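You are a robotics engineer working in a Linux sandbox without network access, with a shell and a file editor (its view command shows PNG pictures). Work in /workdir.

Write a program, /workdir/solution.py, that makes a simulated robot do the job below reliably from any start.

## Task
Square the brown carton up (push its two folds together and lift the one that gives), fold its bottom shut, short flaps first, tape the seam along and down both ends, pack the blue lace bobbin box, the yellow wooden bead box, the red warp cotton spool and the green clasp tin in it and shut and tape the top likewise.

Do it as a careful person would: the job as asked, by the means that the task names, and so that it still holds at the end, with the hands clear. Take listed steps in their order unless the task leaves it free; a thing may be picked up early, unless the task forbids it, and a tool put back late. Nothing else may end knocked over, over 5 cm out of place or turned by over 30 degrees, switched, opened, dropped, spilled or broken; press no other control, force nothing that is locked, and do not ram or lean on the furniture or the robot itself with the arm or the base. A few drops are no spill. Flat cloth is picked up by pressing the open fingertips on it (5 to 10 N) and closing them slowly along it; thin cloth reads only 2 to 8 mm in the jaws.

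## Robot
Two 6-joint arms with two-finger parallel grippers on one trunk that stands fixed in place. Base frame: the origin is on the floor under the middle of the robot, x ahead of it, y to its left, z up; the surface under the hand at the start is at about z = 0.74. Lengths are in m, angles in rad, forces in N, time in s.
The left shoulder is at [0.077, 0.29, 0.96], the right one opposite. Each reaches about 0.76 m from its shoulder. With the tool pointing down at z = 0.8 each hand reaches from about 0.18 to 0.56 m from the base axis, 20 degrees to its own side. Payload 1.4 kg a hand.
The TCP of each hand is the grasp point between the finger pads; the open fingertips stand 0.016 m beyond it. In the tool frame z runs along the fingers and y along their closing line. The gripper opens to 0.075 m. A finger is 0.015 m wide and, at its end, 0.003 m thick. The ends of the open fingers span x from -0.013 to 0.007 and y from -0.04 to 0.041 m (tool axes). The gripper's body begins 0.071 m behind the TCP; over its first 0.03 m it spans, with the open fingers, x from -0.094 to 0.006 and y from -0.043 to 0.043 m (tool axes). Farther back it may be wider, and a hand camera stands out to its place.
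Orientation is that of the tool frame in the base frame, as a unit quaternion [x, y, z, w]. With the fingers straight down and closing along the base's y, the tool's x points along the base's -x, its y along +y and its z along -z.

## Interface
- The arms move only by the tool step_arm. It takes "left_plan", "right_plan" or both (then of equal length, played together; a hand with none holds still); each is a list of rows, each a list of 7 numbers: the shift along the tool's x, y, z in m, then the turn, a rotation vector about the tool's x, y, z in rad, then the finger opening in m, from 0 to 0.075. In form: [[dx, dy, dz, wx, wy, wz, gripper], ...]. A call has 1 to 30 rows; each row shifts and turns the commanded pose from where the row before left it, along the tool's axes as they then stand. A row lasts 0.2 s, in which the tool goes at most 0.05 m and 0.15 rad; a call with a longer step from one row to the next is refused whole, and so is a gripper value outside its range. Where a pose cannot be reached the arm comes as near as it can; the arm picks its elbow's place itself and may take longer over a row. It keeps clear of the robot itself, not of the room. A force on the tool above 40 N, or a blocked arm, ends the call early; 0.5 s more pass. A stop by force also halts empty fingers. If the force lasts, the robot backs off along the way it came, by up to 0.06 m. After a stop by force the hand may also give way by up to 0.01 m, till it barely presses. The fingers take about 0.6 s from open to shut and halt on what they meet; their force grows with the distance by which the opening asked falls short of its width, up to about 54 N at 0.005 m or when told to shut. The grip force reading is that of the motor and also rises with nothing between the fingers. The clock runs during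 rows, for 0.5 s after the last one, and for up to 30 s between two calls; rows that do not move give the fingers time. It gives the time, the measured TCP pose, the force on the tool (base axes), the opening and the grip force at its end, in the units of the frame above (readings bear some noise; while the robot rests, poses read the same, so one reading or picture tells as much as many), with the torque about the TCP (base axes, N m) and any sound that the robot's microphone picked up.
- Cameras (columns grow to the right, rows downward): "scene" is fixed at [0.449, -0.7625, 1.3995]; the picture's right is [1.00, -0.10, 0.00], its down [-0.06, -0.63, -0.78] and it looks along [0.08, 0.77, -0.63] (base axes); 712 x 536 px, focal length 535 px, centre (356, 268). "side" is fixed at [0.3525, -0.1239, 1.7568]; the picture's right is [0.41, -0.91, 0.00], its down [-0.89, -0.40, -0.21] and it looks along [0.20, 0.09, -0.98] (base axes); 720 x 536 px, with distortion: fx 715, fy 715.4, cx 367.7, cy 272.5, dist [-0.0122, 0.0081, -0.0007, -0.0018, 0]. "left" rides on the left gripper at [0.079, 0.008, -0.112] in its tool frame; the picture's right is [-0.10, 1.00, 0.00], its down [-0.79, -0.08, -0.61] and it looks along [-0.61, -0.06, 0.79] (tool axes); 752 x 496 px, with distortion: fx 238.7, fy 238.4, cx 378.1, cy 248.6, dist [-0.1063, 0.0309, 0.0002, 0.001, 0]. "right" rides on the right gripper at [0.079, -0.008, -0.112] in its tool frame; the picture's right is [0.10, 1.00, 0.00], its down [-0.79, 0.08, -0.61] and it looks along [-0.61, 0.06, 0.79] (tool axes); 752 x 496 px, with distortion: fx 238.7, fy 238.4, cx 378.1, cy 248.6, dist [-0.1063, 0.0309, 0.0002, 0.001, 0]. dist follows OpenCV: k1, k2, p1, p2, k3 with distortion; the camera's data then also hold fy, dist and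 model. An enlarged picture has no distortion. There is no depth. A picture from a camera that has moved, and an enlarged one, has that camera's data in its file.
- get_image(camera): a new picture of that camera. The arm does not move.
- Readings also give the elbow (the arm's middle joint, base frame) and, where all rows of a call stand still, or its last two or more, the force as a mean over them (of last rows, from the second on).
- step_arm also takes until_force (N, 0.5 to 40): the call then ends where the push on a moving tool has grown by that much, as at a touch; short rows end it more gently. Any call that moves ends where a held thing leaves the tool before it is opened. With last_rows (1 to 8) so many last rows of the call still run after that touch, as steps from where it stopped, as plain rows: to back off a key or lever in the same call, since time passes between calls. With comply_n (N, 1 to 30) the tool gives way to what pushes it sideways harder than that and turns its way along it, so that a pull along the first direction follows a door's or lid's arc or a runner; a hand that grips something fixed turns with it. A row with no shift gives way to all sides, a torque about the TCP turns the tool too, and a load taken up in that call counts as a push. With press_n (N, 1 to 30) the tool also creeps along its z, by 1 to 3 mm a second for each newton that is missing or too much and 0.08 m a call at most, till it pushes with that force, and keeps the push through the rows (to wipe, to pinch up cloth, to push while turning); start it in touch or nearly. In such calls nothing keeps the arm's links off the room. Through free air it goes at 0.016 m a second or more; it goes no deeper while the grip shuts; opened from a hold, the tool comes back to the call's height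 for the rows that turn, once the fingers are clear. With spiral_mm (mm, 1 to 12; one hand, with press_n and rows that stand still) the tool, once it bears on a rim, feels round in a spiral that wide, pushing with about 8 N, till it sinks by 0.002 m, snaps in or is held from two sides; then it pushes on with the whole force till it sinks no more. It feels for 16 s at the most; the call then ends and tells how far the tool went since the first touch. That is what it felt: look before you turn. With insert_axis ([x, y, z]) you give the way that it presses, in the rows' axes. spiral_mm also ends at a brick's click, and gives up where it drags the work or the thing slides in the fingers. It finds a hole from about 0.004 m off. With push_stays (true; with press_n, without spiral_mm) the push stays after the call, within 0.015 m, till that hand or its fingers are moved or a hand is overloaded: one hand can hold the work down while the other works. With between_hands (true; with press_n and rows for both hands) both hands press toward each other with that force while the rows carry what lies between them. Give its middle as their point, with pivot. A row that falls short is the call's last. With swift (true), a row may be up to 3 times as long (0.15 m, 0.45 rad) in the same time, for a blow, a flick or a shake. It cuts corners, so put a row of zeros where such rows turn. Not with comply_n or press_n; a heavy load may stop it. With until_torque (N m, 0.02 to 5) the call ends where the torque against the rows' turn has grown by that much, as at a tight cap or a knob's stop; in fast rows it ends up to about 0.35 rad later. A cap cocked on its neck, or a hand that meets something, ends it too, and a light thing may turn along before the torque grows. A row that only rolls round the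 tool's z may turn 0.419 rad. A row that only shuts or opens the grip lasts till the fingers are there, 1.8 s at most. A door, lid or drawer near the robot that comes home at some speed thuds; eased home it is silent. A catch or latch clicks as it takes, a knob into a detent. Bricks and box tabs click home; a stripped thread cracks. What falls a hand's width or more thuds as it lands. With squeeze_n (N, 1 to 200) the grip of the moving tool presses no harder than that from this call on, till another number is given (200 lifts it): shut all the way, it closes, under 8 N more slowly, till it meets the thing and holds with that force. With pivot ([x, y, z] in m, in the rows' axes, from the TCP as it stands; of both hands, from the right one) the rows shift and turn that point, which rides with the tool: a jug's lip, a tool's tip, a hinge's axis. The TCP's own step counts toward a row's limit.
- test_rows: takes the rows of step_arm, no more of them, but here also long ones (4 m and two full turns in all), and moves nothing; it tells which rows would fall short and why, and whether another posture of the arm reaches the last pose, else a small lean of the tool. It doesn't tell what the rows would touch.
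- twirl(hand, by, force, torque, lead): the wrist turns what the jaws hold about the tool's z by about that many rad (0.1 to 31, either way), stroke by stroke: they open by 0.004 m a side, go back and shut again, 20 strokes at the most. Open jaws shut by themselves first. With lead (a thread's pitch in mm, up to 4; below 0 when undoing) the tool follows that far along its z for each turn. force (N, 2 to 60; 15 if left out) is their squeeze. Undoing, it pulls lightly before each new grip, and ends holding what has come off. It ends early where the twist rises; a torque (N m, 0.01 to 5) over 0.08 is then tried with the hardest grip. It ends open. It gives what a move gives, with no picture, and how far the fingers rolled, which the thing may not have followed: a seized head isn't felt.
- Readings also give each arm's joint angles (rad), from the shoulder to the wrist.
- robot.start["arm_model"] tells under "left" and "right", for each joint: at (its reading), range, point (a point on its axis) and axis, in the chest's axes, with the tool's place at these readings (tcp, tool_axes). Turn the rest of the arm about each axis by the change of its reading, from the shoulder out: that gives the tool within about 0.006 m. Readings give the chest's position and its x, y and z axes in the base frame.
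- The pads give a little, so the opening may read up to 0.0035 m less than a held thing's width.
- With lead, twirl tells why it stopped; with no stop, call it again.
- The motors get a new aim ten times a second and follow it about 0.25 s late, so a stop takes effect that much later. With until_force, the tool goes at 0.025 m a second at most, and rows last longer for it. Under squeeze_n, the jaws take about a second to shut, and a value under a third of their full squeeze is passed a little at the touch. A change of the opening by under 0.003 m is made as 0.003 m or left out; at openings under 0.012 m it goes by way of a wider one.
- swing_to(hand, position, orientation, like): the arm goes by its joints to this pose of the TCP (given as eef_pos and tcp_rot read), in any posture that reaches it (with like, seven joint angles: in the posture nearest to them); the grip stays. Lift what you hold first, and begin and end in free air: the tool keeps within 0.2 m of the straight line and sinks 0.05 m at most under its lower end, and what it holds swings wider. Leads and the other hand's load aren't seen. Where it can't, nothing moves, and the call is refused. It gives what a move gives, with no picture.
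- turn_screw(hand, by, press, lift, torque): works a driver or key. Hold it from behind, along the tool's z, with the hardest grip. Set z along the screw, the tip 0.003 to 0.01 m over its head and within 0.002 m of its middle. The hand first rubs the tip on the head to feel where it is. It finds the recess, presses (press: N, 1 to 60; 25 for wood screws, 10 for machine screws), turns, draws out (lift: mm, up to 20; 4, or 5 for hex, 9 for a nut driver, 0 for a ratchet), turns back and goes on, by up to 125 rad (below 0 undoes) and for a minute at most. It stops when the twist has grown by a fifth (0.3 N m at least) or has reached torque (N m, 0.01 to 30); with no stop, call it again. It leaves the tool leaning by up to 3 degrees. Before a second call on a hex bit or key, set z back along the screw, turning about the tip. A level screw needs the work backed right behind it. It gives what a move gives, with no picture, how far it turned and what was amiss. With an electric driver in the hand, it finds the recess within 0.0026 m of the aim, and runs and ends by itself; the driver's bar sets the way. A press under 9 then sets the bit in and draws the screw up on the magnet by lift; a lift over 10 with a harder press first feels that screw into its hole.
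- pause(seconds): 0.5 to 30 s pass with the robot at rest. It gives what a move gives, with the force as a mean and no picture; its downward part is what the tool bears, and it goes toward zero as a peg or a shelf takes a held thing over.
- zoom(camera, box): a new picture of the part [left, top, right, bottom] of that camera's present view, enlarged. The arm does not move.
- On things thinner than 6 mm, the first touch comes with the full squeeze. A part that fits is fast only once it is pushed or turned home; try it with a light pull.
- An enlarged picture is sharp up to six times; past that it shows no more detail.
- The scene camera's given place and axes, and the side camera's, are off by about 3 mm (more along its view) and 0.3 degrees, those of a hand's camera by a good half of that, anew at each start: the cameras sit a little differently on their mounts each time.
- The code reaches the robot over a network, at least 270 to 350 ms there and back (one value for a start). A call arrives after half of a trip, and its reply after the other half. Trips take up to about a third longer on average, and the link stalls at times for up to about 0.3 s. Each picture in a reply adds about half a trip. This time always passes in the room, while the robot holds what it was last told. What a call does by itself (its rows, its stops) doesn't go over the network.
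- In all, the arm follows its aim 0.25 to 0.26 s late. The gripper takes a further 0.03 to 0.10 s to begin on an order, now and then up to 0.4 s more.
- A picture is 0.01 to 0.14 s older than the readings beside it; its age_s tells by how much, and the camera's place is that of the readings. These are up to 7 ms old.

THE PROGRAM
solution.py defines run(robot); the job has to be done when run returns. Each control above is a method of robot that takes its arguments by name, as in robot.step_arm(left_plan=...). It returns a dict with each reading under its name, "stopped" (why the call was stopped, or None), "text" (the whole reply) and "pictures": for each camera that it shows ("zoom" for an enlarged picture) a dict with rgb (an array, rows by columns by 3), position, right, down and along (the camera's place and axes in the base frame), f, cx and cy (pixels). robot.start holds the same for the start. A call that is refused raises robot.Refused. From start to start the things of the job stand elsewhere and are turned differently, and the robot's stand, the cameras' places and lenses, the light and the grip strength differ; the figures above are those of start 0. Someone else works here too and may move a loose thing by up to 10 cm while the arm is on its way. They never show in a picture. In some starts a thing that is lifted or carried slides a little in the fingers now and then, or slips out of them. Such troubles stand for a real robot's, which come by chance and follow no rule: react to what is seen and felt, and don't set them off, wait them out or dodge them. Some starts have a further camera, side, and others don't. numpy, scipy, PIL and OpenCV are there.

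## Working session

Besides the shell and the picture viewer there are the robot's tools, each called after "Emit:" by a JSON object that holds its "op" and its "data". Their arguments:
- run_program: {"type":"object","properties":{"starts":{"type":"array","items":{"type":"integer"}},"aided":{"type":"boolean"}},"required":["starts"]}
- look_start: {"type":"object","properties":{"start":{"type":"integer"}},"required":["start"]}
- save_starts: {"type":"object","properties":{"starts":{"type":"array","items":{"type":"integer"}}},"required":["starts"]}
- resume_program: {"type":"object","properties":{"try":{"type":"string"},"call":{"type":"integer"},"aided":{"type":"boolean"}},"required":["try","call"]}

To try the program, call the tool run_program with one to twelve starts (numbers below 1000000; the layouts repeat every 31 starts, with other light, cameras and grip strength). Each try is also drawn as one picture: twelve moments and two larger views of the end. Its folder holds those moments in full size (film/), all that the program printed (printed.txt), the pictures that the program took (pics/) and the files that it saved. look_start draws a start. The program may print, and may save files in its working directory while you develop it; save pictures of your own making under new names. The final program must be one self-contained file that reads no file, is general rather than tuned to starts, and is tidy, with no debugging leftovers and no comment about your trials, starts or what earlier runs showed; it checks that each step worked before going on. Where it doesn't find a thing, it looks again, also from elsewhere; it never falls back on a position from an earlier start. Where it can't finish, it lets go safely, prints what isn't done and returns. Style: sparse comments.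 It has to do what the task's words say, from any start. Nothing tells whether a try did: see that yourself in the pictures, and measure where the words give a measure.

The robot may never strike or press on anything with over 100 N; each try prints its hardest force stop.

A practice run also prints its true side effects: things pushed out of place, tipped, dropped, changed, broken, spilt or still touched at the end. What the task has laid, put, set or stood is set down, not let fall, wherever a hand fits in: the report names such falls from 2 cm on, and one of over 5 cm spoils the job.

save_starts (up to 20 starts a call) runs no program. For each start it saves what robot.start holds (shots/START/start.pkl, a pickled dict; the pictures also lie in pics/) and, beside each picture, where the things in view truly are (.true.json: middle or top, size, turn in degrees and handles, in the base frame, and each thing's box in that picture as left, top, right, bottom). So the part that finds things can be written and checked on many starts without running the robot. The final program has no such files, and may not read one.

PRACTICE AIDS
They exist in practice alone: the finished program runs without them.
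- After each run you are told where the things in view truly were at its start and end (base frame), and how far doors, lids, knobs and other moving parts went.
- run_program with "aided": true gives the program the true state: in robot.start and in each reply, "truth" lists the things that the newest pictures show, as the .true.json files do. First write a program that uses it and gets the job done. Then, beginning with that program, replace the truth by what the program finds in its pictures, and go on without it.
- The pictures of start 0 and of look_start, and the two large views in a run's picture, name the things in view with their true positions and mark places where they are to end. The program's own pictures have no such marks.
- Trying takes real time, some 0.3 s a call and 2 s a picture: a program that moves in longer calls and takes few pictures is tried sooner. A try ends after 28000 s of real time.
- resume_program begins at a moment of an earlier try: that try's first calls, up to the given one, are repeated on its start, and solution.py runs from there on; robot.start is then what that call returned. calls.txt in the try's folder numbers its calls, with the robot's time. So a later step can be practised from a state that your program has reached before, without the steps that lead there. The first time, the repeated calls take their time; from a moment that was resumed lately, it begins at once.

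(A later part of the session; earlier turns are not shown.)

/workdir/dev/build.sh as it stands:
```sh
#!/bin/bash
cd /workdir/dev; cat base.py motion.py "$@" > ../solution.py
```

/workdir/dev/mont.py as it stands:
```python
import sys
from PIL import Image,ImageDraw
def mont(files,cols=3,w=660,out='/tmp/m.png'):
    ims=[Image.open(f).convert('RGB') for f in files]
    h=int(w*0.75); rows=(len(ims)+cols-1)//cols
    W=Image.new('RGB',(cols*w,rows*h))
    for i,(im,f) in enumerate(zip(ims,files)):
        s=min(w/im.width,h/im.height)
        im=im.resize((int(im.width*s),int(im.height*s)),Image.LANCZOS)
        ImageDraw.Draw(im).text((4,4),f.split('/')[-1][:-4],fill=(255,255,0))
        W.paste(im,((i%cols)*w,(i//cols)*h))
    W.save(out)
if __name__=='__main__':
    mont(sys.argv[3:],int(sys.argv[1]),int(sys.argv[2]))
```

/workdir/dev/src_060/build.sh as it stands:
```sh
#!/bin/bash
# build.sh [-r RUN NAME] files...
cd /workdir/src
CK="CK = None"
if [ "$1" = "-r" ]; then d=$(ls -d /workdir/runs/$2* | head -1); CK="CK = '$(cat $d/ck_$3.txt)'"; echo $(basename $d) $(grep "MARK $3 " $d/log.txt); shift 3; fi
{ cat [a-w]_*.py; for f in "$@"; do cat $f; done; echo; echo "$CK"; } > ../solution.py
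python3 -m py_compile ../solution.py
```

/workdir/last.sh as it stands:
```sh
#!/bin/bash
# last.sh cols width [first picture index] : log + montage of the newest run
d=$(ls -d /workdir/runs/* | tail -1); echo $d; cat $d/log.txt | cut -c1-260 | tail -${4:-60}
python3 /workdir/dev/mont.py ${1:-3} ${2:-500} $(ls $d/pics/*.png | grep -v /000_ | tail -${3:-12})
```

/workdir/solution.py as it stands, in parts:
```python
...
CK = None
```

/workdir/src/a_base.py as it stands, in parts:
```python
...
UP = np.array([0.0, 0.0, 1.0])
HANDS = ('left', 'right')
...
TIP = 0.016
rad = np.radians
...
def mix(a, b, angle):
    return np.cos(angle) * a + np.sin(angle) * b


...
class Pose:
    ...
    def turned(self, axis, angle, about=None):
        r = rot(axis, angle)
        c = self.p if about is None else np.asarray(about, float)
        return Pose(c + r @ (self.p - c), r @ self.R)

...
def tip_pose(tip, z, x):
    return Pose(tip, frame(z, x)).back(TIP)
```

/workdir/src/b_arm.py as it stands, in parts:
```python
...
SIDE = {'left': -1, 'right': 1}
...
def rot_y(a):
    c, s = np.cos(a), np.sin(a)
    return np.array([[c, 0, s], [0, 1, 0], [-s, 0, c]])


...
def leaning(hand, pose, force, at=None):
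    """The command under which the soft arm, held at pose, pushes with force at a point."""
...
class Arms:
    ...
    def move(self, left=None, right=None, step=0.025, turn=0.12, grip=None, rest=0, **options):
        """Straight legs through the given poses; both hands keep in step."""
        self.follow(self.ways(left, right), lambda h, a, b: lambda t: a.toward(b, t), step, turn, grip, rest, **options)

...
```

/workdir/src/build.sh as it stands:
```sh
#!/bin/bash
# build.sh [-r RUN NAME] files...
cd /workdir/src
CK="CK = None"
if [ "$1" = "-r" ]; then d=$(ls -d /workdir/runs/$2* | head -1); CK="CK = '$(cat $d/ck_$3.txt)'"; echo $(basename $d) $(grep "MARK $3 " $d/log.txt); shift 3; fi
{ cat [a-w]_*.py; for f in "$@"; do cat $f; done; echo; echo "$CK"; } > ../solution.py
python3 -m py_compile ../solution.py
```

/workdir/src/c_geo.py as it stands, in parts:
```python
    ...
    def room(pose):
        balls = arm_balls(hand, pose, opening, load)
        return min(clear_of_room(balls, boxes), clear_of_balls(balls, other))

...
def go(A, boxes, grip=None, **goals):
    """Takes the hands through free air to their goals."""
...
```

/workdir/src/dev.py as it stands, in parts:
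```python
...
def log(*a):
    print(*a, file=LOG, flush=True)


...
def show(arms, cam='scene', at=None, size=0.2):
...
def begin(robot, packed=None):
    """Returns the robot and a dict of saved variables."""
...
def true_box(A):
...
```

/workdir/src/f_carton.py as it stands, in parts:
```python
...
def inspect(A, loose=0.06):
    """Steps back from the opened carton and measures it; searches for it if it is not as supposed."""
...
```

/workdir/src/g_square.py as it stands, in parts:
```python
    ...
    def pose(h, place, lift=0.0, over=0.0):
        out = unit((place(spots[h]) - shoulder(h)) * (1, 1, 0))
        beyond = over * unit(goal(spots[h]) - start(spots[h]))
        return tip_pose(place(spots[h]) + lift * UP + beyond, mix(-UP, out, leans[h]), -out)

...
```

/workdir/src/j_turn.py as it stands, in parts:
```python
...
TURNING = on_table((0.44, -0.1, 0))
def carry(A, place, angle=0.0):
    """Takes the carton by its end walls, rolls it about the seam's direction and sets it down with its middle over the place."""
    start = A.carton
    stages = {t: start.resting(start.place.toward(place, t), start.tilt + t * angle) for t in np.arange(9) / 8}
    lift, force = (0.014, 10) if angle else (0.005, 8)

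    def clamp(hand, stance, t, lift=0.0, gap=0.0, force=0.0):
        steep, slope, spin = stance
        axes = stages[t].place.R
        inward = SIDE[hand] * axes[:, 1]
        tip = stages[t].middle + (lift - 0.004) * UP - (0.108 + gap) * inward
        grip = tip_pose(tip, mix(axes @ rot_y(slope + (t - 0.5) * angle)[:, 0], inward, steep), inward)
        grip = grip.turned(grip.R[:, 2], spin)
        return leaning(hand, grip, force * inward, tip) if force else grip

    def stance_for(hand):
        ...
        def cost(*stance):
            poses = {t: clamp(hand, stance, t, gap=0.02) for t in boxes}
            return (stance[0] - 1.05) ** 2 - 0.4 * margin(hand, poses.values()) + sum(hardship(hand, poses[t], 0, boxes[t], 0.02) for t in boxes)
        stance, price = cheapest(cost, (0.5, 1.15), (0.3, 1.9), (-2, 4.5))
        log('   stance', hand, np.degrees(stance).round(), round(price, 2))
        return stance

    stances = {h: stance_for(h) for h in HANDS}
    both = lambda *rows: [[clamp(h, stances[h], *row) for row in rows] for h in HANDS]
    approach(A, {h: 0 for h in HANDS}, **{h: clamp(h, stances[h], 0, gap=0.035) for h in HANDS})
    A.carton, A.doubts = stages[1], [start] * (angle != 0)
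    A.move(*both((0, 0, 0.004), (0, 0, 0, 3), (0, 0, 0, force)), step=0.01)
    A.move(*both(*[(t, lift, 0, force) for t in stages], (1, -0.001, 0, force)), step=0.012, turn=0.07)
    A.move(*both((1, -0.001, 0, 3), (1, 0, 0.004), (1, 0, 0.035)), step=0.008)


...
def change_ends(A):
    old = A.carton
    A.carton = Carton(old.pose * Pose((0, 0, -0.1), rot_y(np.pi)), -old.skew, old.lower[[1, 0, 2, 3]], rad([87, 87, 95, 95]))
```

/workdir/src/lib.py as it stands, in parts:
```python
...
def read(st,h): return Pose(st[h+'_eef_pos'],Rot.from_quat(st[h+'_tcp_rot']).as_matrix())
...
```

```bash
cd /workdir; for s in 28 6 16; do echo == $s; sed -n '/STEP 1/,/SETBACK/p' runs/061_start$s/log.txt | grep -v '^#\|   carton' | cut -c1-170 | head -32; done
```

```text
== 28
==== STEP 1 make room t 42.2
   spot gun [ 0.514  -0.4172 -0.1749] [ 0.5125 -0.4159 -0.1707] 0.57 77 ([0.512, -0.419, 0.769], -11.0, 0)
   spot gun [ 0.445  -0.53    1.0123] [ 0.4443 -0.5314  0.998 ] 0.54 72 ([0.445, -0.533, 0.769], 57.0, 0)
== MARK s1 call 32
==== STEP 2 square the carton up t 62.1
   spot carton [ 0.5024 -0.1133  0.1712] [ 0.5032 -0.1131  0.1706] 0.75 585 None
   spot carton [ 0.5032 -0.1131  0.1706] [ 0.5018 -0.1118  0.1654] 0.65 426 None
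   spot carton [ 0.45   -0.17    0.0524] [ 0.4657 -0.1687  0.0932] 0.77 606 None
   spot carton [ 0.4657 -0.1687  0.0932] [ 0.4645 -0.168   0.0965] 0.75 420 None
   longer left 0.002395184556074579
   longer right -0.0002900336069772136
   closer -0.014007781951193005 0.0099984782104528
== MARK s2 call 70
==== STEP 3 stand it bottom up t 121.2
   TRUE  [ 0.4575 -0.09    0.813 ] 6 bb=0 bt=0 bw=90 fb=1 ft=0 lb=0 lt=0 lw=90 rb=0 rt=-0 rw=90
   stance left [59. 82. 41.] -0.16
   stance right [ 53.  53. -34.] -0.09
   TRUE  [ 0.444  -0.0785  0.8085] -1 bb=0 bt=0 bw=112 fb=0 ft=0 lb=0 lt=0 lw=68 rb=0 rt=-0 rw=68
   stance left [66. 93. 90.] 3.23
   stance right [66. 55.  3.] 2.98
   !!route left 2 0.003 [0.003 0.286]
   !!route right 2 -0.002 [0.002 0.271]
   !!route left 2 -0.007 [0.065 0.223]
   !!route right 2 -0.007 [0.065 0.221]
   TRUE  [ 0.4315 -0.056   0.813 ] 3 bb=0 bt=0 bw=90 fb=0 ft=1 lb=0 lt=0 lw=90 rb=0 rt=-0 rw=90
   stance left [58. 83. 23.] -0.16
   stance right [61. 56.  3.] -0.08
   TRUE  [ 0.446  -0.0085  0.804 ] 3 bb=0 bt=0 bw=120 fb=0 ft=1 lb=0 lt=0 lw=60 rb=0 rt=-0 rw=60
   stance left [65. 62. 90.] 6.06
   stance right [ 66.  79. -90.] 5.92
   !!route left 2 0.001 [0.006 0.272]
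   !!route right 2 0.004 [0.007 0.272]
== 6
==== STEP 1 make room t 41.8
   spot gun [ 0.4623 -0.4332  0.1838] [ 0.4628 -0.4336  0.1931] 0.58 75 ([0.464, -0.436, 0.769], 10.0, 0)
   spot gun [ 0.43   -0.53    1.0123] [ 0.4303 -0.5323  1.0184] 0.54 71 ([0.431, -0.533, 0.769], 57.0, 0)
   plan left red warp cotton spool [ 22.   0.   0. -23.] [0.0623 0.0181] 0.1
   plan right red warp cotton spool [54.  0.  0. 53.] [0.07   0.0121] 0.73
   plan left red warp cotton spool [ 22.   0.   0. -23.] [0.0623 0.0181] 0.1
   spot red warp cotton spool [0.5812 0.0944 1.2175] [0.5842 0.0924 1.2175] 0.67 39 ([0.583, 0.091, 0.761], 24.0, 0)
   spot red warp cotton spool [ 0.47    0.25   -0.3944] [ 0.4685  0.2523 -0.3944] 0.66 39 ([0.468, 0.248, 0.761], 25.0, 0)
== MARK s1 call 45
==== STEP 2 square the carton up t 82.8
   spot carton [ 0.443  -0.118  -0.0002] [ 0.4431 -0.1187  0.002 ] 0.74 552 None
   spot carton [ 0.4431 -0.1187  0.002 ] [ 0.4429 -0.1172  0.001 ] 0.69 464 None
   spot carton [ 0.45   -0.17    0.0524] [ 0.4545 -0.1696  0.0439] 0.74 567 None
   spot carton [ 0.4545 -0.1696  0.0439] [ 0.4539 -0.1692  0.0458] 0.77 416 None
   longer left 0.004994321499653918
   longer right -0.005333968296589164
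   closer -0.01978906513815638 0.008304531554849115
== MARK s2 call 84
==== STEP 3 stand it bottom up t 141.1
   TRUE  [ 0.4525 -0.0815  0.813 ] 3 bb=0 bt=0 bw=91 fb=1 ft=0 lb=-0 lt=0 lw=89 rb=0 rt=-0 rw=89
   stance left [57. 81. 28.] -0.17
   stance right [ 57.  55. -30.] -0.09
   TRUE  [ 0.444  -0.0565  0.813 ] -2 bb=0 bt=0 bw=97 fb=1 ft=0 lb=-0 lt=0 lw=83 rb=0 rt=-0 rw=83
   stance left [66. 92. 82.] 0.15
   stance right [65. 58.  3.] 0.15
   !!route left 2 -0.008 [0.065 0.223]
   TRUE  [ 0.44   -0.0465  0.804 ] -1 bb=0 bt=0 bw=120 fb=1 ft=1 lb=-0 lt=0 lw=60 rb=0 rt=-0 rw=60
   stance left [66. 50. 90.] 5.94
   stance right [ 66.  79. -90.] 5.98
   !!route left 2 -0.0 [0.004 0.272]
   !!route right 2 0.002 [0.006 0.272]
   TRUE  [ 0.4435 -0.0985  0.8095] 3 bb=0 bt=0 bw=110 fb=1 ft=1 lb=-0 lt=0 lw=70 rb=0 rt=-0 rw=70
== 16
==== STEP 1 make room t 49.9
   spot gun [ 0.6144 -0.4657  0.2715] [ 0.6155 -0.4659  0.287 ] 0.59 77 ([0.615, -0.469, 0.769], 15.0, 0)
   spot gun [ 0.46   -0.53    1.0123] [ 0.4556 -0.5309  0.9993] 0.65 88 ([0.458, -0.53, 0.769], 57.0, 0)
   plan left green clasp tin [ 28.   0.   0. -70.] [0.0628 0.0179] 0.17
   plan right green clasp tin [57.  0.  0. 55.] [0.0709 0.008 ] 8.13
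   plan left green clasp tin [ 28.   0.   0. -70.] [0.0628 0.0179] 0.17
   spot green clasp tin [ 0.605   0.0784 -0.0225] [ 0.6116  0.0843 -0.0225] 0.08 7 ([0.668, 0.073, 0.758], -167.0, 0)
   spots [(array([0.665, 0.075]), np.float64(0.41))]
   find green clasp tin [ 0.684   0.0746 -0.0231] 0.62 96
   plan left green clasp tin [47.  0.  0. 18.] [0.067  0.0176] 0.47
   spot green clasp tin [ 0.684   0.0746 -0.0231] [ 0.6865  0.0734 -0.0231] 0.51 44 ([0.683, 0.073, 0.758], -167.0, 0)
   spot green clasp tin [0.47   0.295  0.3217] [0.4707 0.2917 0.3217] 0.71 64 ([0.467, 0.287, 0.758], -128.0, 0)
== MARK s1 call 57
==== STEP 2 square the carton up t 103.1
   spot carton [ 0.5094 -0.1741 -0.0724] [ 0.5094 -0.1749 -0.0724] 0.76 523 None
   spot carton [ 0.5094 -0.1749 -0.0724] [ 0.5092 -0.1734 -0.0757] 0.71 439 None
   spot carton [ 0.45   -0.17    0.0524] [ 0.4817 -0.1764 -0.0497] 0.54 387 None
   spot carton [ 0.4817 -0.1764 -0.0497] [ 0.4821 -0.1756 -0.055 ] 0.56 335 None
   spot carton [ 0.45   -0.17    0.0524] [ 0.4719 -0.1761 -0.0148] 0.56 390 None
   spot carton [ 0.4719 -0.1761 -0.0148] [ 0.4723 -0.1756 -0.021 ] 0.55 339 None
   spot carton [ 0.45   -0.17    0.0524] [ 0.4655 -0.1761  0.0162] 0.57 396 None
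   spot carton [ 0.4655 -0.1761  0.0162] [ 0.4649 -0.1754  0.0184] 0.53 244 None
   longer left 0.0016857164209521595
   longer right -0.0005406307186269776
   closer -0.015114762065081819 0.008640196467857408
== MARK s2 call 125
==== STEP 3 stand it bottom up t 199.4
   TRUE  [ 0.466  -0.0885  0.813 ] 1 bb=0 bt=0 bw=90 fb=0 ft=0 lb=0 lt=0 lw=90 rb=0 rt=-0 rw=90
   stance left [56. 77. 34.] -0.18
   stance right [ 57.  55. -16.] -0.09
   TRUE  [ 0.4565 -0.025   0.804 ] -3 bb=0 bt=0 bw=120 fb=0 ft=0 lb=0 lt=0 lw=60 rb=0 rt=-0 rw=60
   stance left [64. 86. 91.] 5.6
```

```bash
cd /workdir; cut -c1-200 runs/060*/log.txt | grep -v "PIC" | head -70; ls runs/060*/pics
```

```text
#157 t334 l [420 59 860] e[-1 1 0|-0 0 0] F[-0 -0 3] o0.0 
#157 t334 r [437 -255 859] e[1 -0 1|-0 -1 -0] F[-0 -2 2] o0.0 
#158 t336 l [421 22 862] e[10 16 -9|2 0 6] F[-2 12 -0] o0.0 
#158 t336 r [433 -219 861] e[9 -7 1|-1 -1 -3] F[1 -12 -2] o0.0 
clamp
   BOX [ 0.4365 -0.0995  0.8605] roll 0 left [0.432 0.002 0.86 ] right [ 0.441 -0.201  0.861]
     tips left [array([0.4261, 0.0066, 0.8591]), array([0.4261, 0.0066, 0.8591])]
     tips right [array([ 0.4433, -0.2069,  0.8584])]
#160 t338 l [419 23 871] e[8 17 -15|3 1 5] F[2 9 -4] o0.0 
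#160 t338 r [433 -218 875] e[9 -6 -1|-1 -1 -3] F[2 -9 -4] o0.0 
lift
   BOX [ 0.429  -0.099   0.8675] roll 0 left [0.418 0.002 0.861] right [ 0.44  -0.2    0.874]
     tips left [array([0.4237, 0.0076, 0.8675]), array([0.4237, 0.0076, 0.8675])]
     tips right [array([ 0.4433, -0.206 ,  0.8721])]
#162 t340 l [419 23 880] e[6 18 -18|4 2 5] F[-0 7 -3] o0.0 
#162 t340 r [431 -218 887] e[6 -6 -2|-1 -0 -2] F[1 -7 -2] o0.0 
0.1
   BOX [ 0.428  -0.099   0.8775] roll 9 left [0.419 0.002 0.871] right [ 0.437 -0.2    0.884]
     tips left [array([0.4237, 0.0082, 0.8764]), array([0.4237, 0.0082, 0.8764])]
     tips right [array([ 0.4407, -0.206 ,  0.882 ])]
#164 t342 l [420 23 888] e[4 17 -18|4 2 5] F[2 7 -1] o0.0 
#164 t342 r [431 -218 895] e[6 -5 -3|-2 -1 -2] F[0 -8 -2] o0.0 
0.2
   BOX [ 0.4285 -0.099   0.8855] roll 17 left [0.42  0.002 0.879] right [ 0.437 -0.2    0.892]
     tips left [array([0.4239, 0.0082, 0.8838]), array([0.4239, 0.0082, 0.8838])]
     tips right [array([ 0.4403, -0.2061,  0.8893])]
#166 t345 l [423 23 896] e[4 17 -16|4 1 5] F[-3 10 -1] o0.0 
#166 t345 r [433 -218 901] e[6 -6 -3|-2 -1 -1] F[0 -8 -2] o0.0 
0.3
   BOX [ 0.402 -0.1    0.861] roll 0 left [0.393 0.001 0.86 ] right [ 0.411 -0.201  0.862]
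     tips left [array([0.4259, 0.0078, 0.891 ]), array([0.4259, 0.0078, 0.891 ])]
     tips right [array([ 0.4407, -0.2064,  0.8935])]
#168 t347 l [425 22 898] e[2 15 -13|4 1 4] F[-4 11 0] o0.0 
#168 t347 r [433 -219 904] e[5 -6 -1|-2 -1 -1] F[-2 -8 0] o0.0 
0.45
   BOX [ 0.401  -0.1005  0.8605] roll 0 left [0.393 0.001 0.86 ] right [ 0.409 -0.202  0.861]
     tips left [array([0.4273, 0.007 , 0.893 ]), array([0.4273, 0.007 , 0.893 ])]
     tips right [array([ 0.4392, -0.2072,  0.8945])]
#170 t349 l [429 22 890] e[1 14 -14|4 1 3] F[-5 10 0] o0.0 
#170 t349 r [435 -219 897] e[4 -6 -2|-2 -2 -0] F[-4 -8 1] o0.0 
0.6
   BOX [ 0.4   -0.101  0.86 ] roll 0 left [0.393 0.    0.86 ] right [ 0.407 -0.202  0.86 ]
     tips left [array([0.429 , 0.0068, 0.8844]), array([0.429 , 0.0068, 0.8844])]
     tips right [array([ 0.4389, -0.2077,  0.886 ])]
#172 t352 l [433 22 868] e[-1 13 -13|5 1 3] F[-5 10 -0] o0.0 
#172 t352 r [438 -220 875] e[3 -7 -3|-2 -2 -0] F[-4 -8 1] o0.0 
0.8
   BOX [ 0.3995 -0.1015  0.8605] roll 0 left [0.393 0.    0.86 ] right [ 0.406 -0.203  0.861]
     tips left [array([0.4313, 0.0063, 0.8629]), array([0.4313, 0.0063, 0.8629])]
     tips right [array([ 0.4385, -0.2082,  0.8636])]
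#174 t354 l [437 22 835] e[-2 13 -12|5 1 1] F[-7 9 1] o0.0 
#174 t354 r [440 -220 843] e[1 -7 -3|-2 -2 1] F[-4 -9 0] o0.0 
1
   BOX [ 0.3985 -0.1005  0.8605] roll 0 left [0.393 0.001 0.86 ] right [ 0.404 -0.202  0.861]
     tips left [array([0.4343, 0.0064, 0.8309]), array([0.4343, 0.0064, 0.8309])]
     tips right [array([ 0.4376, -0.2084,  0.8317])]
198_zoom.json
198_zoom.png
200_zoom.json
200_zoom.png
202_zoom.json
202_zoom.png
204_zoom.json
204_zoom.png
207_zoom.json
207_zoom.png
209_zoom.json
209_zoom.png
211_zoom.json
211_zoom.png
213_zoom.json
213_zoom.png
215_zoom.json
215_zoom.png
```

```bash
cd /workdir; grep -h "TRUE\|flap\|MARK" runs/048_start{16,28,6}/log.txt | cut -c1-130; cd src; cat > x_t.py <<'E'
def run(robot):
    A, S = begin(robot, CK)
    inspect(A)
    start = A.carton
    stances = {'left': rad([59, 76, 60]), 'right': rad([57, 55, -27])}

    def clamp(hand, lift=0.0, gap=0.0, force=0.0, turn=0.0):
        steep, slope, spin = stances[hand]
        axes = start.place.R
        inward = SIDE[hand] * axes[:, 1]
        tip = start.middle + (lift - 0.004) * UP - (0.108 + gap) * inward
        grip = tip_pose(tip, mix(axes @ rot_y(slope + turn - np.pi / 4)[:, 0], inward, steep), inward)
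        grip = grip.turned(grip.R[:, 2], spin)
        return leaning(hand, grip, force * inward, tip) if force else grip

    both = lambda *rows: [[clamp(h, *row) for row in rows] for h in HANDS]
    def see(name):
        log(name, [A.read(h)((-0.003, 0, TIP)) for h in HANDS])
        show(A, 'scene', at=start.middle, size=0.22); true_box(A)
    go(A, room(A), {h: 0 for h in HANDS}, **{h: clamp(h, 0, 0.035) for h in HANDS})
    A.move(*both((0, 0.004), (0, 0, 3), (0, 0, 10)), step=0.01)
    see('clamp')
    for lift in 0.01, 0.02, 0.03, 0.045, 0.06:
        A.move(*both((lift, 0, 10)), step=0.01)
        see(lift)
    for turn in 0.3, 0.7, 1.2:
        A.move(*both((0.06, 0, 10, turn)), step=0.01, turn=0.07)
        see(turn)
E
./build.sh -r 061_start25 s2 dev.py x_t.py
```

```text
== MARK flat call 31
   TRUE  [ 0.4745 -0.1895  0.7455] 0 bb=-0 bt=0 bw=178 fb=0 ft=0 lb=-0 lt=0 lw=2 rb=0 rt=0 rw=2
== MARK lying call 60
   flap 0.0
   TRUE  [ 0.4745 -0.1895  0.7455] 0 bb=-0 bt=0 bw=178 fb=0 ft=0 lb=-0 lt=0 lw=2 rb=0 rt=0 rw=2
== MARK standing call 74
== MARK flat call 38
== MARK flat call 32
061_start25 == MARK s2 call 71
```

Emit:
{"op": "resume_program", "data": {"try": "061_start25", "call": 71, "aided": true}}

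```text
start 25: the program ran to its end; ended at 158 s after 24 calls; force stops 0; side effects: carton right is still touched; carton left is still touched; picture: runs/062_start25/film.png
truly, at the start (base frame, m): brown carton middle [0.405, -0.062, 0.741], turned -79.0 degrees; blue lace bobbin box middle [0.415, 0.271, 0.754], turned 134.0 degrees; brown carton inside top [0.361, -0.07, 0.813], turned -79.0 degrees; yellow wooden bead box middle [0.578, 0.128, 0.758], turned -104.0 degrees; red warp cotton spool middle [0.393, 0.162, 0.761], turned -52.0 degrees; green clasp tin middle [0.563, 0.233, 0.757], turned -91.0 degrees; brown carton front bottom flap middle [0.321, -0.078, 0.741], turned to 0.0 degrees (shut 90.0, open 0.0); brown carton left bottom flap middle [0.318, -0.047, 0.747], turned to 0.0 degrees (shut 90.0, open 0.0); brown carton back bottom flap middle [0.347, -0.215, 0.75], turned to 0.0 degrees (shut 90.0, open 0.0); brown carton left wall middle [0.399, -0.032, 0.747], turned to 2.0 degrees (shut 90.0, open 0.0); brown carton back wall middle [0.431, -0.199, 0.75], turned to 178.0 degrees (shut 90.0, open 0.0); brown carton right bottom flap middle [0.356, -0.244, 0.744], turned to -0.0 degrees (shut 90.0, open 0.0); brown carton right wall middle [0.437, -0.229, 0.744], turned to 2.0 degrees (shut 90.0, open 0.0); brown carton left top flap middle [0.479, -0.016, 0.747], turned to 0.0 degrees (shut 90.0, open 0.0); brown carton front top flap middle [0.488, -0.045, 0.741], turned to 0.0 degrees (shut 90.0, open 0.0); brown carton back top flap middle [0.515, -0.183, 0.75], turned to 0.0 degrees (shut 90.0, open 0.0)
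truly, at the end (base frame, m): brown carton middle [0.438, -0.052, 0.758], turned -88.0 degrees; blue lace bobbin box middle [0.415, 0.271, 0.754], turned 134.0 degrees; yellow wooden bead box middle [0.578, 0.128, 0.758], turned -104.0 degrees; red warp cotton spool middle [0.393, 0.162, 0.761], turned -52.0 degrees; green clasp tin middle [0.563, 0.233, 0.757], turned -91.0 degrees; brown carton right wall middle [0.442, -0.173, 0.842], turned to 62.9 degrees (shut 90.0, open 0.0); brown carton left wall middle [0.434, 0.027, 0.81], turned to 62.9 degrees (shut 90.0, open 0.0); brown carton right top flap middle [0.524, -0.17, 0.842], turned to -0.0 degrees (shut 90.0, open 0.0); brown carton left top flap middle [0.516, 0.03, 0.81], turned to 0.0 degrees (shut 90.0, open 0.0); brown carton right bottom flap middle [0.361, -0.176, 0.842], turned to 0.2 degrees (shut 90.0, open 0.0); brown carton back wall middle [0.439, -0.094, 0.895], turned to 117.1 degrees (shut 90.0, open 0.0); brown carton left bottom flap middle [0.352, 0.024, 0.81], turned to 0.0 degrees (shut 90.0, open 0.0); brown carton back top flap middle [0.525, -0.09, 0.895], turned to 0.1 degrees (shut 90.0, open 0.0); brown carton back bottom flap middle [0.354, -0.097, 0.895], turned to 0.0 degrees (shut 90.0, open 0.0); brown carton front top flap middle [0.523, -0.049, 0.759], turned to 1.1 degrees (shut 90.0, open 0.0); brown carton front bottom flap middle [0.352, -0.056, 0.758], turned to 0.6 degrees (shut 90.0, open 0.0)
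truly, parts that move: brown carton front bottom flap turns from 90 (shut) to 0 (open) degrees: 0 at the start, 0 to 0.6 on the way, 0.6 at the end; brown carton left bottom flap turns from 90 (shut) to 0 (open) degrees: 0 at the start, 0 to 0 on the way, 0 at the end; brown carton back bottom flap turns from 90 (shut) to 0 (open) degrees: 0 at the start, 0 to 0 on the way, 0 at the end; brown carton left wall turns from 90 (shut) to 0 (open) degrees: 2 at the start, 2 to 135 on the way, 62.9 at the end; brown carton back wall turns from 90 (shut) to 0 (open) degrees: 178 at the start, 45 to 178 on the way, 117.1 at the end; brown carton right bottom flap turns from 90 (shut) to 0 (open) degrees: -0 at the start, -0 to 0.2 on the way, 0.2 at the end; brown carton right wall turns from 90 (shut) to 0 (open) degrees: 2 at the start, 2 to 135 on the way, 62.9 at the end; brown carton left top flap turns from 90 (shut) to 0 (open) degrees: 0 at the start, 0 to 0 on the way, 0 at the end
```

```bash
cd /workdir; ./last.sh 3 480 9 70 | grep -v PIC | cut -c1-170
```

```text
/workdir/runs/062_start25
#72 t131 l [359 108 990] e[-0 1 -2|0 1 1] F[4 1 2] o74.9 
#72 t131 r [321 -186 1002] e[0 -2 -0|-0 0 0] F[2 0 3] o74.9 
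   carton [ 0.4516 -0.0906  0.009 ] [  1. -90.   1.  -1.  -1.  -2.  -1.  -2.  -1.  -1.  -1.] 0.63 [('left', 106, 180), ('right', 108, 161), ('scene', 146, 255), ('side', 
   TRUE  [ 0.4495 -0.0915  0.813 ] 0 bb=0 bt=0 bw=90 fb=0 ft=0 lb=0 lt=0 lw=90 rb=0 rt=0 rw=90
#77 t138 l [443 63 809] e[0 -3 -3|0 -0 0] F[0 -0 2] o0.0 
#77 t138 r [445 -248 809] e[0 -1 0|-0 -0 -0] F[-2 -0 2] o0.0 
#78 t141 l [439 27 813] e[5 5 -7|1 -0 2] F[-2 7 4] o0.0 
#78 t141 r [440 -209 810] e[7 -5 -1|-1 -1 -2] F[-0 -6 1] o0.0 
clamp [array([0.4484, 0.0141, 0.8101]), array([ 0.4508, -0.1966,  0.8097])]
   BOX [ 0.449  -0.0885  0.813 ] roll -90 left [0.449 0.013 0.813] right [ 0.449 -0.19   0.813]
#80 t142 l [439 27 820] e[5 5 -9|1 0 2] F[1 7 -4] o0.0 
#80 t142 r [440 -209 819] e[7 -5 -2|-1 -1 -2] F[1 -7 -3] o0.0 
0.01 [array([0.4482, 0.0138, 0.8173]), array([ 0.4508, -0.1968,  0.8183])]
   BOX [ 0.449  -0.0885  0.82  ] roll -89 left [0.449 0.013 0.819] right [ 0.449 -0.19   0.821]
#82 t144 l [439 27 833] e[5 5 -7|1 -0 2] F[2 5 -4] o0.0 
#82 t144 r [442 -210 829] e[9 -6 -2|-1 -1 -2] F[2 -6 -4] o0.0 
0.02 [array([0.448 , 0.0139, 0.83  ]), array([ 0.4525, -0.1976,  0.8284])]
   BOX [ 0.449  -0.0895  0.8315] roll -89 left [0.448 0.012 0.832] right [ 0.45  -0.191  0.831]
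#84 t146 l [439 27 842] e[5 5 -8|1 -0 2] F[2 5 -4] o0.0 
#84 t146 r [441 -210 839] e[8 -6 -2|-1 -1 -2] F[1 -6 -4] o0.0 
0.03 [array([0.4485, 0.0143, 0.839 ]), array([ 0.4513, -0.1974,  0.8384])]
   BOX [ 0.4485 -0.089   0.841 ] roll -89 left [0.448 0.013 0.841] right [ 0.449 -0.191  0.841]
#86 t148 l [438 28 857] e[4 5 -7|1 -0 2] F[1 5 -4] o0.0 
#86 t148 r [440 -210 855] e[7 -6 -1|-1 -1 -2] F[2 -5 -3] o0.0 
0.045 [array([0.4473, 0.0144, 0.8544]), array([ 0.4505, -0.1974,  0.8542])]
   BOX [ 0.4475 -0.0885  0.8565] roll -89 left [0.447 0.013 0.856] right [ 0.448 -0.19   0.857]
#88 t149 l [438 27 871] e[4 5 -8|1 -0 2] F[-1 7 -3] o0.0 
#88 t149 r [439 -209 870] e[6 -5 -1|-1 -1 -2] F[-0 -6 -3] o0.0 
0.06 [array([0.4473, 0.0142, 0.8686]), array([ 0.4497, -0.1971,  0.8697])]
   BOX [ 0.447  -0.0885  0.8715] roll -89 left [0.447 0.013 0.871] right [ 0.447 -0.19   0.872]
#90 t152 l [438 23 881] e[1 1 -1|0 -0 0] F[-0 -0 -3] o0.0 
#90 t152 r [436 -205 876] e[1 -1 -1|-0 0 -0] F[2 0 -4] o0.0 
0.3 [array([0.446 , 0.01  , 0.8758]), array([ 0.4458, -0.1926,  0.8721])]
   BOX [ 0.4365 -0.088   0.8425] roll -87 left [0.432 0.009 0.813] right [ 0.441 -0.185  0.872]
#92 t154 l [443 23 884] e[0 -0 -0|1 -1 -0] F[-4 1 2] o0.0 
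#92 t154 r [441 -205 882] e[0 -1 -0|-0 -1 -0] F[-2 -0 1] o0.0 
0.7 [array([0.4485, 0.0097, 0.8764]), array([ 0.4489, -0.1921,  0.8751])]
   BOX [ 0.436  -0.073   0.8255] roll -73 left [0.433 0.027 0.81 ] right [ 0.439 -0.173  0.841]
#94 t158 l [450 24 884] e[0 0 0|0 -0 0] F[-6 2 2] o0.0 
#94 t158 r [449 -205 885] e[-0 -1 -1|-0 -1 -0] F[-4 1 1] o0.0 
1.2 [array([0.4512, 0.0106, 0.8745]), array([ 0.4527, -0.1922,  0.875 ])]
   BOX [ 0.4385 -0.073   0.826 ] roll -73 left [0.434 0.027 0.81 ] right [ 0.443 -0.173  0.842]
```

View /tmp/m.png

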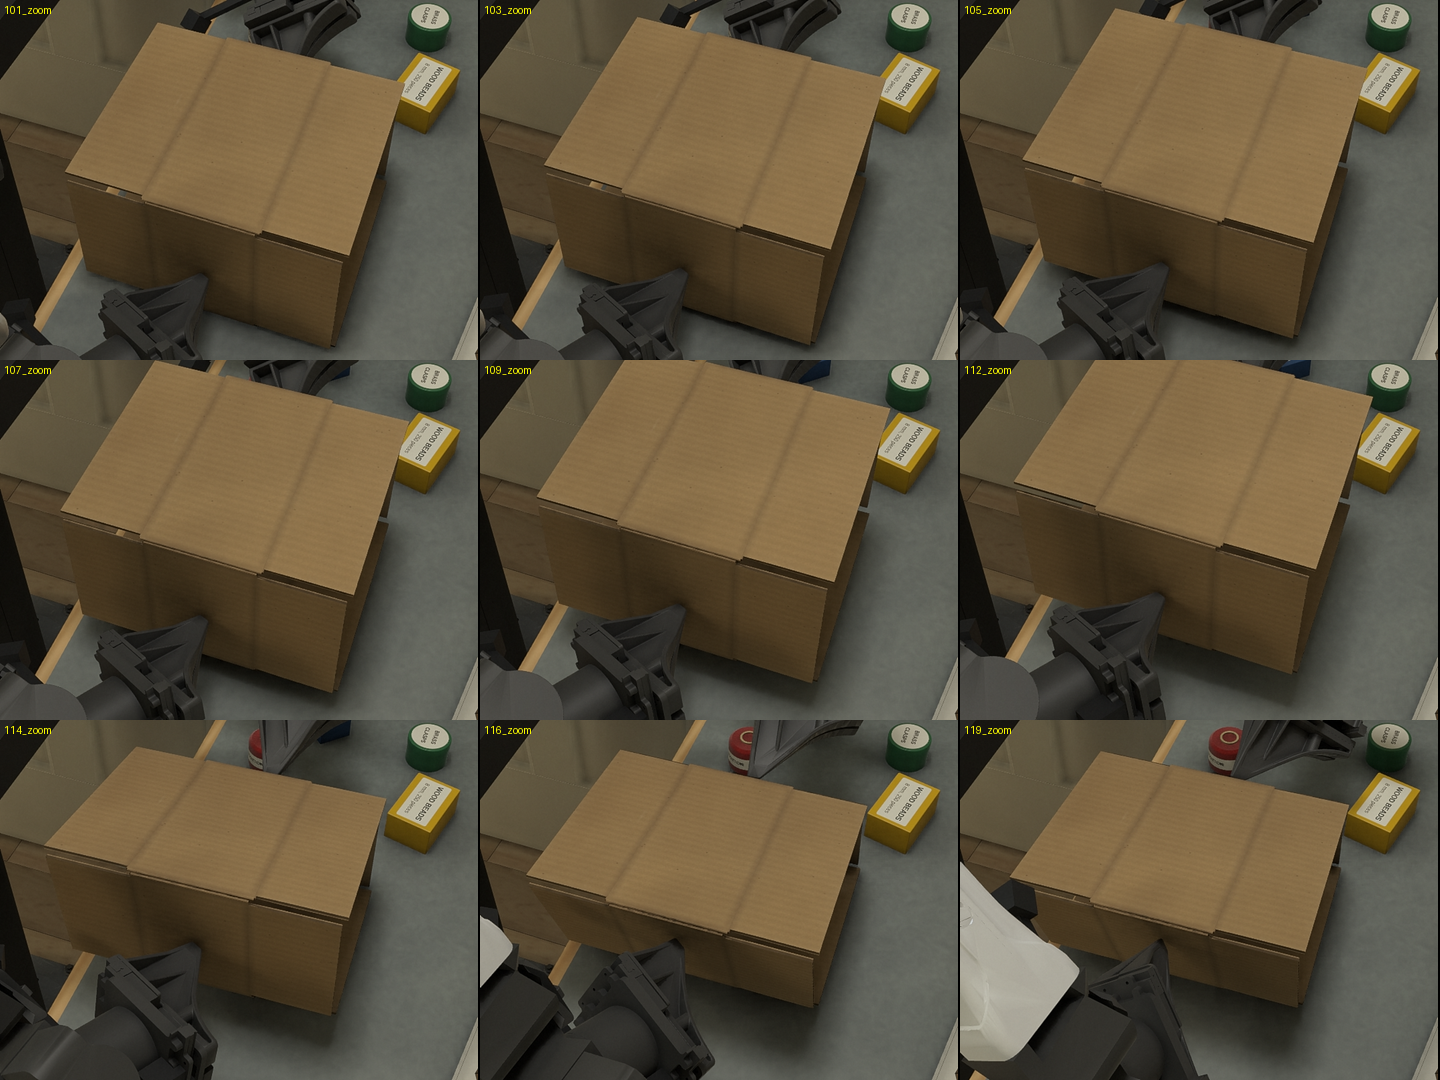

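```bash
cd /workdir/src; python3 - <<'E'
def sub(f,a,b,n=1):
    s=open(f).read(); assert a in s,(f,a); open(f,'w').write(s.replace(a,b) if n==0 else s.replace(a,b,n))
f='j_turn.py'
sub(f,"tip = stages[t].middle + (lift - 0.004) * UP - (0.108 + gap) * inward","tip = stages[t].pose((0, 0, spot)) + lift * UP - (0.106 + gap - 0.0005 * force) * inward")
sub(f,"    lift, force = (0.014, 10) if angle else (0.005, 8)\n","    lift, force = (0.014, 10) if angle else (0.005, 8)\n    spot = -0.05 if start.lower.max() < 1 else -0.024\n")
sub(f,"(stance[0] - 1.05) ** 2","(stance[0] - 0.8) ** 2")
sub(f,"    A.move(*both(*[(t, lift, 0, force) for t in stages], (1, -0.001, 0, force)), step=0.012, turn=0.07)\n",
"""    if WATCH:
        for t in list(stages)[::2]:
            A.move(*both(*[(u, lift, 0, force) for u in stages if t - 0.2 < u <= t]), step=0.012, turn=0.07)
            show(A, at=start.middle, size=0.25); true_box(A)
    A.move(*both(*[(t, lift, 0, force) for t in stages if not WATCH], (1, -0.001, 0, force)), step=0.012, turn=0.07)
""")
open('dev.py','a').write('WATCH = False\n')
E
cat > x_t.py <<'E'
WATCH = True
def run(robot):
    A, S = begin(robot, CK)
    if 'k' not in S:
        change_ends(A)
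    for _ in range(1 if 'k' in S else 2):
        inspect(A)
        carry(A, TURNING, np.pi / 2)
    inspect(A)
E
./build.sh -r 061_start25 s2 dev.py x_t.py
```

```text
061_start25 == MARK s2 call 71
```

Emit:
{"op": "resume_program", "data": {"try": "061_start25", "call": 71, "aided": true}}

```text
start 25: the program ran to its end; ended at 169 s after 28 calls; force stops 0; side effects: none; picture: runs/063_start25/film.png
truly, at the start (base frame, m): brown carton middle [0.405, -0.062, 0.741], turned -79.0 degrees; blue lace bobbin box middle [0.415, 0.271, 0.754], turned 134.0 degrees; brown carton inside top [0.361, -0.07, 0.813], turned -79.0 degrees; yellow wooden bead box middle [0.578, 0.128, 0.758], turned -104.0 degrees; red warp cotton spool middle [0.393, 0.162, 0.761], turned -52.0 degrees; green clasp tin middle [0.563, 0.233, 0.757], turned -91.0 degrees; brown carton front bottom flap middle [0.321, -0.078, 0.741], turned to 0.0 degrees (shut 90.0, open 0.0); brown carton left bottom flap middle [0.318, -0.047, 0.747], turned to 0.0 degrees (shut 90.0, open 0.0); brown carton back bottom flap middle [0.347, -0.215, 0.75], turned to 0.0 degrees (shut 90.0, open 0.0); brown carton left wall middle [0.399, -0.032, 0.747], turned to 2.0 degrees (shut 90.0, open 0.0); brown carton back wall middle [0.431, -0.199, 0.75], turned to 178.0 degrees (shut 90.0, open 0.0); brown carton right bottom flap middle [0.356, -0.244, 0.744], turned to -0.0 degrees (shut 90.0, open 0.0); brown carton right wall middle [0.437, -0.229, 0.744], turned to 2.0 degrees (shut 90.0, open 0.0); brown carton left top flap middle [0.479, -0.016, 0.747], turned to 0.0 degrees (shut 90.0, open 0.0); brown carton front top flap middle [0.488, -0.045, 0.741], turned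 to 0.0 degrees (shut 90.0, open 0.0); brown carton back top flap middle [0.515, -0.183, 0.75], turned to 0.0 degrees (shut 90.0, open 0.0)
truly, at the end (base frame, m): brown carton middle [0.444, -0.027, 0.741], turned -96.0 degrees; blue lace bobbin box middle [0.415, 0.271, 0.754], turned 134.0 degrees; yellow wooden bead box middle [0.578, 0.128, 0.758], turned -104.0 degrees; red warp cotton spool middle [0.393, 0.162, 0.761], turned -52.0 degrees; green clasp tin middle [0.563, 0.233, 0.757], turned -91.0 degrees; brown carton back bottom flap middle [0.357, -0.04, 0.883], turned to 0.0 degrees (shut 90.0, open 0.0); brown carton left bottom flap middle [0.372, 0.071, 0.813], turned to 0.0 degrees (shut 90.0, open 0.0); brown carton back wall middle [0.442, -0.049, 0.883], turned to 99.2 degrees (shut 90.0, open 0.0); brown carton right bottom flap middle [0.351, -0.131, 0.812], turned to 0.2 degrees (shut 90.0, open 0.0); brown carton left wall middle [0.454, 0.063, 0.813], turned to 80.8 degrees (shut 90.0, open 0.0); brown carton right wall middle [0.433, -0.139, 0.812], turned to 80.8 degrees (shut 90.0, open 0.0); brown carton back top flap middle [0.527, -0.058, 0.883], turned to 0.0 degrees (shut 90.0, open 0.0); brown carton left top flap middle [0.535, 0.055, 0.813], turned to 0.0 degrees (shut 90.0, open 0.0); brown carton right top flap middle [0.514, -0.148, 0.812], turned to -0.0 degrees (shut 90.0, open 0.0); brown carton front bottom flap middle [0.359, -0.018, 0.742], turned to 0.4 degrees (shut 90.0, open 0.0); brown carton front top flap middle [0.529, -0.036, 0.742], turned to 1.2 degrees (shut 90.0, open 0.0)
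truly, parts that move: brown carton front bottom flap turns from 90 (shut) to 0 (open) degrees: 0 at the start, 0 to 0.5 on the way, 0.4 at the end; brown carton left bottom flap turns from 90 (shut) to 0 (open) degrees: 0 at the start, 0 to 0 on the way, 0 at the end; brown carton back bottom flap turns from 90 (shut) to 0 (open) degrees: 0 at the start, 0 to 0 on the way, 0 at the end; brown carton left wall turns from 90 (shut) to 0 (open) degrees: 2 at the start, 2 to 91.6 on the way, 80.8 at the end; brown carton back wall turns from 90 (shut) to 0 (open) degrees: 178 at the start, 88.4 to 178 on the way, 99.2 at the end; brown carton right bottom flap turns from 90 (shut) to 0 (open) degrees: -0 at the start, -0 to 0.2 on the way, 0.2 at the end; brown carton right wall turns from 90 (shut) to 0 (open) degrees: 2 at the start, 2 to 91.6 on the way, 80.8 at the end; brown carton left top flap turns from 90 (shut) to 0 (open) degrees: 0 at the start, 0 to 0 on the way, 0 at the end
```

```bash
cd /workdir; ./last.sh 3 480 9 70 | grep -v PIC | cut -c1-150; cd src; ./build.sh -r 058_start24 yawed dev.py x_t.py
```

```text
/workdir/runs/063_start25
#72 t131 l [359 108 989] e[0 2 -2|0 1 0] F[4 0 2] o74.9 
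#72 t131 r [321 -185 1002] e[0 -1 -0|-0 0 0] F[2 0 3] o74.9 
   carton [ 0.4515 -0.0909  0.0083] [  0. -90.   1.  -1.  -1.  -2.  -1.  -2.  -1.  -1.  -1.] 0.63 [('left', 104, 178), ('right', 109, 161), ('scene', 
   TRUE  [ 0.4495 -0.0915  0.813 ] 0 bb=0 bt=0 bw=90 fb=0 ft=0 lb=0 lt=0 lw=90 rb=0 rt=0 rw=90
   stance left [56. 78. 36.] -0.13
   stance right [50. 60. -0.] -0.08
#77 t139 l [443 62 814] e[0 -1 -4|0 -0 0] F[-0 -1 4] o0.0 
#77 t139 r [442 -244 814] e[-0 0 -2|-0 -0 -0] F[-2 -0 2] o0.0 
   carton [ 0.4507 -0.0918  0.011 ] [  1. -90.   0.  -1.  -1.  -3.  -1.  -1.  -1.  -1.  -1.] 0.71 [('left', 101, 118), ('right', 113, 142), ('scene', 
#82 t144 l [442 26 815] e[9 11 -11|2 0 3] F[-2 15 2] o0.0 
#82 t144 r [443 -206 816] e[14 -12 -3|-1 -0 -5] F[0 -15 2] o0.0 
#83 t145 l [441 25 825] e[8 10 -14|3 1 3] F[1 13 -4] o0.0 
#83 t145 r [446 -207 830] e[16 -12 -3|-2 -1 -5] F[1 -12 -4] o0.0 
   BOX [ 0.4515 -0.089   0.8225] roll -87 left [0.446 0.012 0.819] right [ 0.457 -0.19   0.826]
#85 t148 l [437 13 881] e[1 -0 -2|0 -1 0] F[1 0 -3] o0.0 
#85 t148 r [433 -198 878] e[2 -1 -2|-0 0 -0] F[0 0 -2] o0.0 
   BOX [ 0.4455 -0.0815  0.8415] roll -74 left [0.444 0.015 0.81 ] right [ 0.447 -0.178  0.873]
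#87 t151 l [440 10 909] e[1 -1 0|0 -1 -0] F[-4 1 1] o0.0 
#87 t151 r [434 -199 910] e[-1 1 1|0 -0 -0] F[-2 0 -0] o0.0 
   BOX [ 0.438  -0.0505  0.8105] roll -74 left [0.445 0.051 0.811] right [ 0.431 -0.152  0.81 ]
#89 t154 l [445 10 911] e[2 1 0|0 -1 0] F[-6 -0 0] o0.0 
#89 t154 r [440 -201 916] e[0 1 2|0 -0 -0] F[-3 1 1] o0.0 
   BOX [ 0.438  -0.0505  0.8105] roll -74 left [0.445 0.051 0.811] right [ 0.431 -0.152  0.81 ]
#91 t156 l [447 4 902] e[2 -3 12|-3 -0 0] F[-4 -1 5] o0.0 
#91 t156 r [445 -203 897] e[0 0 3|0 -1 0] F[-4 1 1] o0.0 
   BOX [ 0.4375 -0.0545  0.809 ] roll -70 left [0.444 0.047 0.81 ] right [ 0.431 -0.156  0.808]
#93 t158 l [448 3 899] e[3 -4 25|-6 1 0] F[-2 -3 9] o0.0 
#93 t158 r [444 -203 882] e[-1 0 3|0 -0 0] F[-2 -0 1] o0.0 
#94 t160 l [450 46 901] e[5 -8 34|-9 2 2] F[-4 -3 11] o0.0 
#94 t160 r [445 -251 872] e[3 2 1|0 -0 -0] F[-4 1 1] o0.0 
#95 t167 l [354 98 1040] e[-1 1 0|-0 1 0] F[2 -1 1] o74.5 
#95 t167 r [307 -193 1050] e[-2 1 -1|0 0 -0] F[0 0 3] o74.9 
   carton [ 0.4485 -0.1117 -0.1281] [-7.  0. -0.  0. -1. -2. -1. -2. -1. -1. -1.] 0.04 [('left', 5, 153), ('right', 2, 142), ('scene', 1, 224), ('side
   carton [ 0.4451 -0.0392 -0.101 ] [ -6. -90.  -8.  -2.  -3.  -4.  -1.  -2.  -2.  -3.  -1.] 0.6 [('left', 57, 133), ('right', 118, 169), ('scene', 12
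   carton [ 0.4082 -0.0448 -0.8203] [-47.   0.   1.  -1.  -1.  -3.  -3.  -2.  -1.  -1.  -0.] 0.07 [('left', 2, 163), ('right', 14, 143), ('scene', 16,
   carton [ 0.4086 -0.0441 -0.8408] [-48.   0.   1.  -1.   0.  -3.  -4.  -3.  -2.  -1.  -0.] 0.08 [('left', 4, 167), ('right', 18, 150), ('scene', 16,
   carton [ 0.4449 -0.0389 -0.1001] [ -6. -90.  -8.  -1.  -3.  -4.  -1.  -2.  -3.  -2.  -1.] 0.61 [('left', 58, 135), ('right', 126, 180), ('scene', 1
   carton [ 0.4449 -0.039  -0.0999] [ -6. -90.  -9.  -2.  -4.  -4.  -1.  -2.  -4.  -2.  -1.] 0.62 [('left', 59, 135), ('right', 127, 179), ('scene', 1
   TRUE  [ 0.4435 -0.038   0.8125] -6 bb=0 bt=0 bw=99 fb=0 ft=1 lb=0 lt=0 lw=81 rb=0 rt=-0 rw=81
058_start24 == MARK yawed call 156
```

Emit:
{"op": "resume_program", "data": {"try": "058_start24", "call": 156, "aided": true}}

```text
start 24: the program ran to its end; ended at 405 s after 51 calls; force stops 0; side effects: none; picture: runs/064_start24/film.png
truly, at the start (base frame, m): brown carton middle [0.395, -0.1, 0.741], turned -90.0 degrees; blue lace bobbin box middle [0.352, 0.221, 0.754], turned -176.0 degrees; brown carton inside top [0.35, -0.1, 0.813], turned -90.0 degrees; yellow wooden bead box middle [0.601, 0.135, 0.758], turned -154.0 degrees; red warp cotton spool middle [0.259, 0.109, 0.761], turned -59.0 degrees; green clasp tin middle [0.489, 0.201, 0.757], turned -168.0 degrees; brown carton left bottom flap middle [0.313, -0.07, 0.747], turned to 0.0 degrees (shut 90.0, open 0.0); brown carton front bottom flap middle [0.31, -0.1, 0.741], turned to 0.0 degrees (shut 90.0, open 0.0); brown carton left wall middle [0.395, -0.07, 0.747], turned to 2.0 degrees (shut 90.0, open 0.0); brown carton back bottom flap middle [0.309, -0.24, 0.75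], turned to 0.0 degrees (shut 90.0, open 0.0); brown carton back wall middle [0.395, -0.24, 0.75], turned to 178.0 degrees (shut 90.0, open 0.0); brown carton left top flap middle [0.477, -0.07, 0.747], turned to 0.0 degrees (shut 90.0, open 0.0); brown carton front top flap middle [0.48, -0.1, 0.741], turned to 0.0 degrees (shut 90.0, open 0.0); brown carton back top flap middle [0.48, -0.24, 0.75], turned to 0.0 degrees (shut 90.0, open 0.0); red tape gun middle [0.414, -0.486, 0.769], turned 10.0 degrees; door lever middle [0.089, 0.522, 1.021], turned to -0.0 degrees (shut 0.0, open 40.0)
truly, at the end (base frame, m): brown carton middle [0.397, -0.095, 0.741], turned -91.0 degrees; blue lace bobbin box middle [0.352, 0.221, 0.754], turned -176.0 degrees; brown carton inside top [0.353, -0.094, 0.813], turned -91.0 degrees; yellow wooden bead box middle [0.601, 0.135, 0.758], turned -154.0 degrees; red warp cotton spool middle [0.259, 0.109, 0.761], turned -59.0 degrees; green clasp tin middle [0.489, 0.201, 0.757], turned -168.0 degrees; brown carton back wall middle [0.397, -0.102, 0.885], turned to 92.7 degrees (shut 90.0, open 0.0); brown carton back bottom flap middle [0.347, -0.101, 0.849], turned to 90.2 degrees (shut 90.0, open 0.0); brown carton right bottom flap middle [0.351, -0.164, 0.815], turned to 92.4 degrees (shut 90.0, open 0.0); brown carton left wall middle [0.399, 0.003, 0.813], turned to 87.3 degrees (shut 90.0, open 0.0); brown carton right wall middle [0.395, -0.2, 0.813], turned to 87.3 degrees (shut 90.0, open 0.0); brown carton left bottom flap middle [0.353, -0.031, 0.812], turned to 91.6 degrees (shut 90.0, open 0.0); brown carton left top flap middle [0.481, 0.001, 0.813], turned to 0.0 degrees (shut 90.0, open 0.0); brown carton back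 top flap middle [0.482, -0.103, 0.884], turned to 1.3 degrees (shut 90.0, open 0.0); brown carton front bottom flap middle [0.347, -0.094, 0.777], turned to 90.2 degrees (shut 90.0, open 0.0); brown carton right top flap middle [0.477, -0.202, 0.813], turned to -0.0 degrees (shut 90.0, open 0.0)
truly, parts that move: brown carton left bottom flap turns from 90 (shut) to 0 (open) degrees: 0 at the start, 0 to 94.2 on the way, 91.6 at the end; brown carton front bottom flap turns from 90 (shut) to 0 (open) degrees: 0 at the start, 0 to 90.3 on the way, 90.2 at the end; brown carton left wall turns from 90 (shut) to 0 (open) degrees: 2 at the start, 2 to 87.3 on the way, 87.3 at the end; brown carton back bottom flap turns from 90 (shut) to 0 (open) degrees: 0 at the start, 0 to 90.4 on the way, 90.2 at the end; brown carton back wall turns from 90 (shut) to 0 (open) degrees: 178 at the start, 92.7 to 178 on the way, 92.7 at the end; brown carton left top flap turns from 90 (shut) to 0 (open) degrees: 0 at the start, 0 to 0 on the way, 0 at the end; brown carton front top flap turns from 90 (shut) to 0 (open) degrees: 0 at the start, -0.6 to 1.1 on the way, 0.5 at the end; brown carton back top flap turns from 90 (shut) to 0 (open) degrees: 0 at the start, 0 to 1.3 on the way, 1.3 at the end
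```

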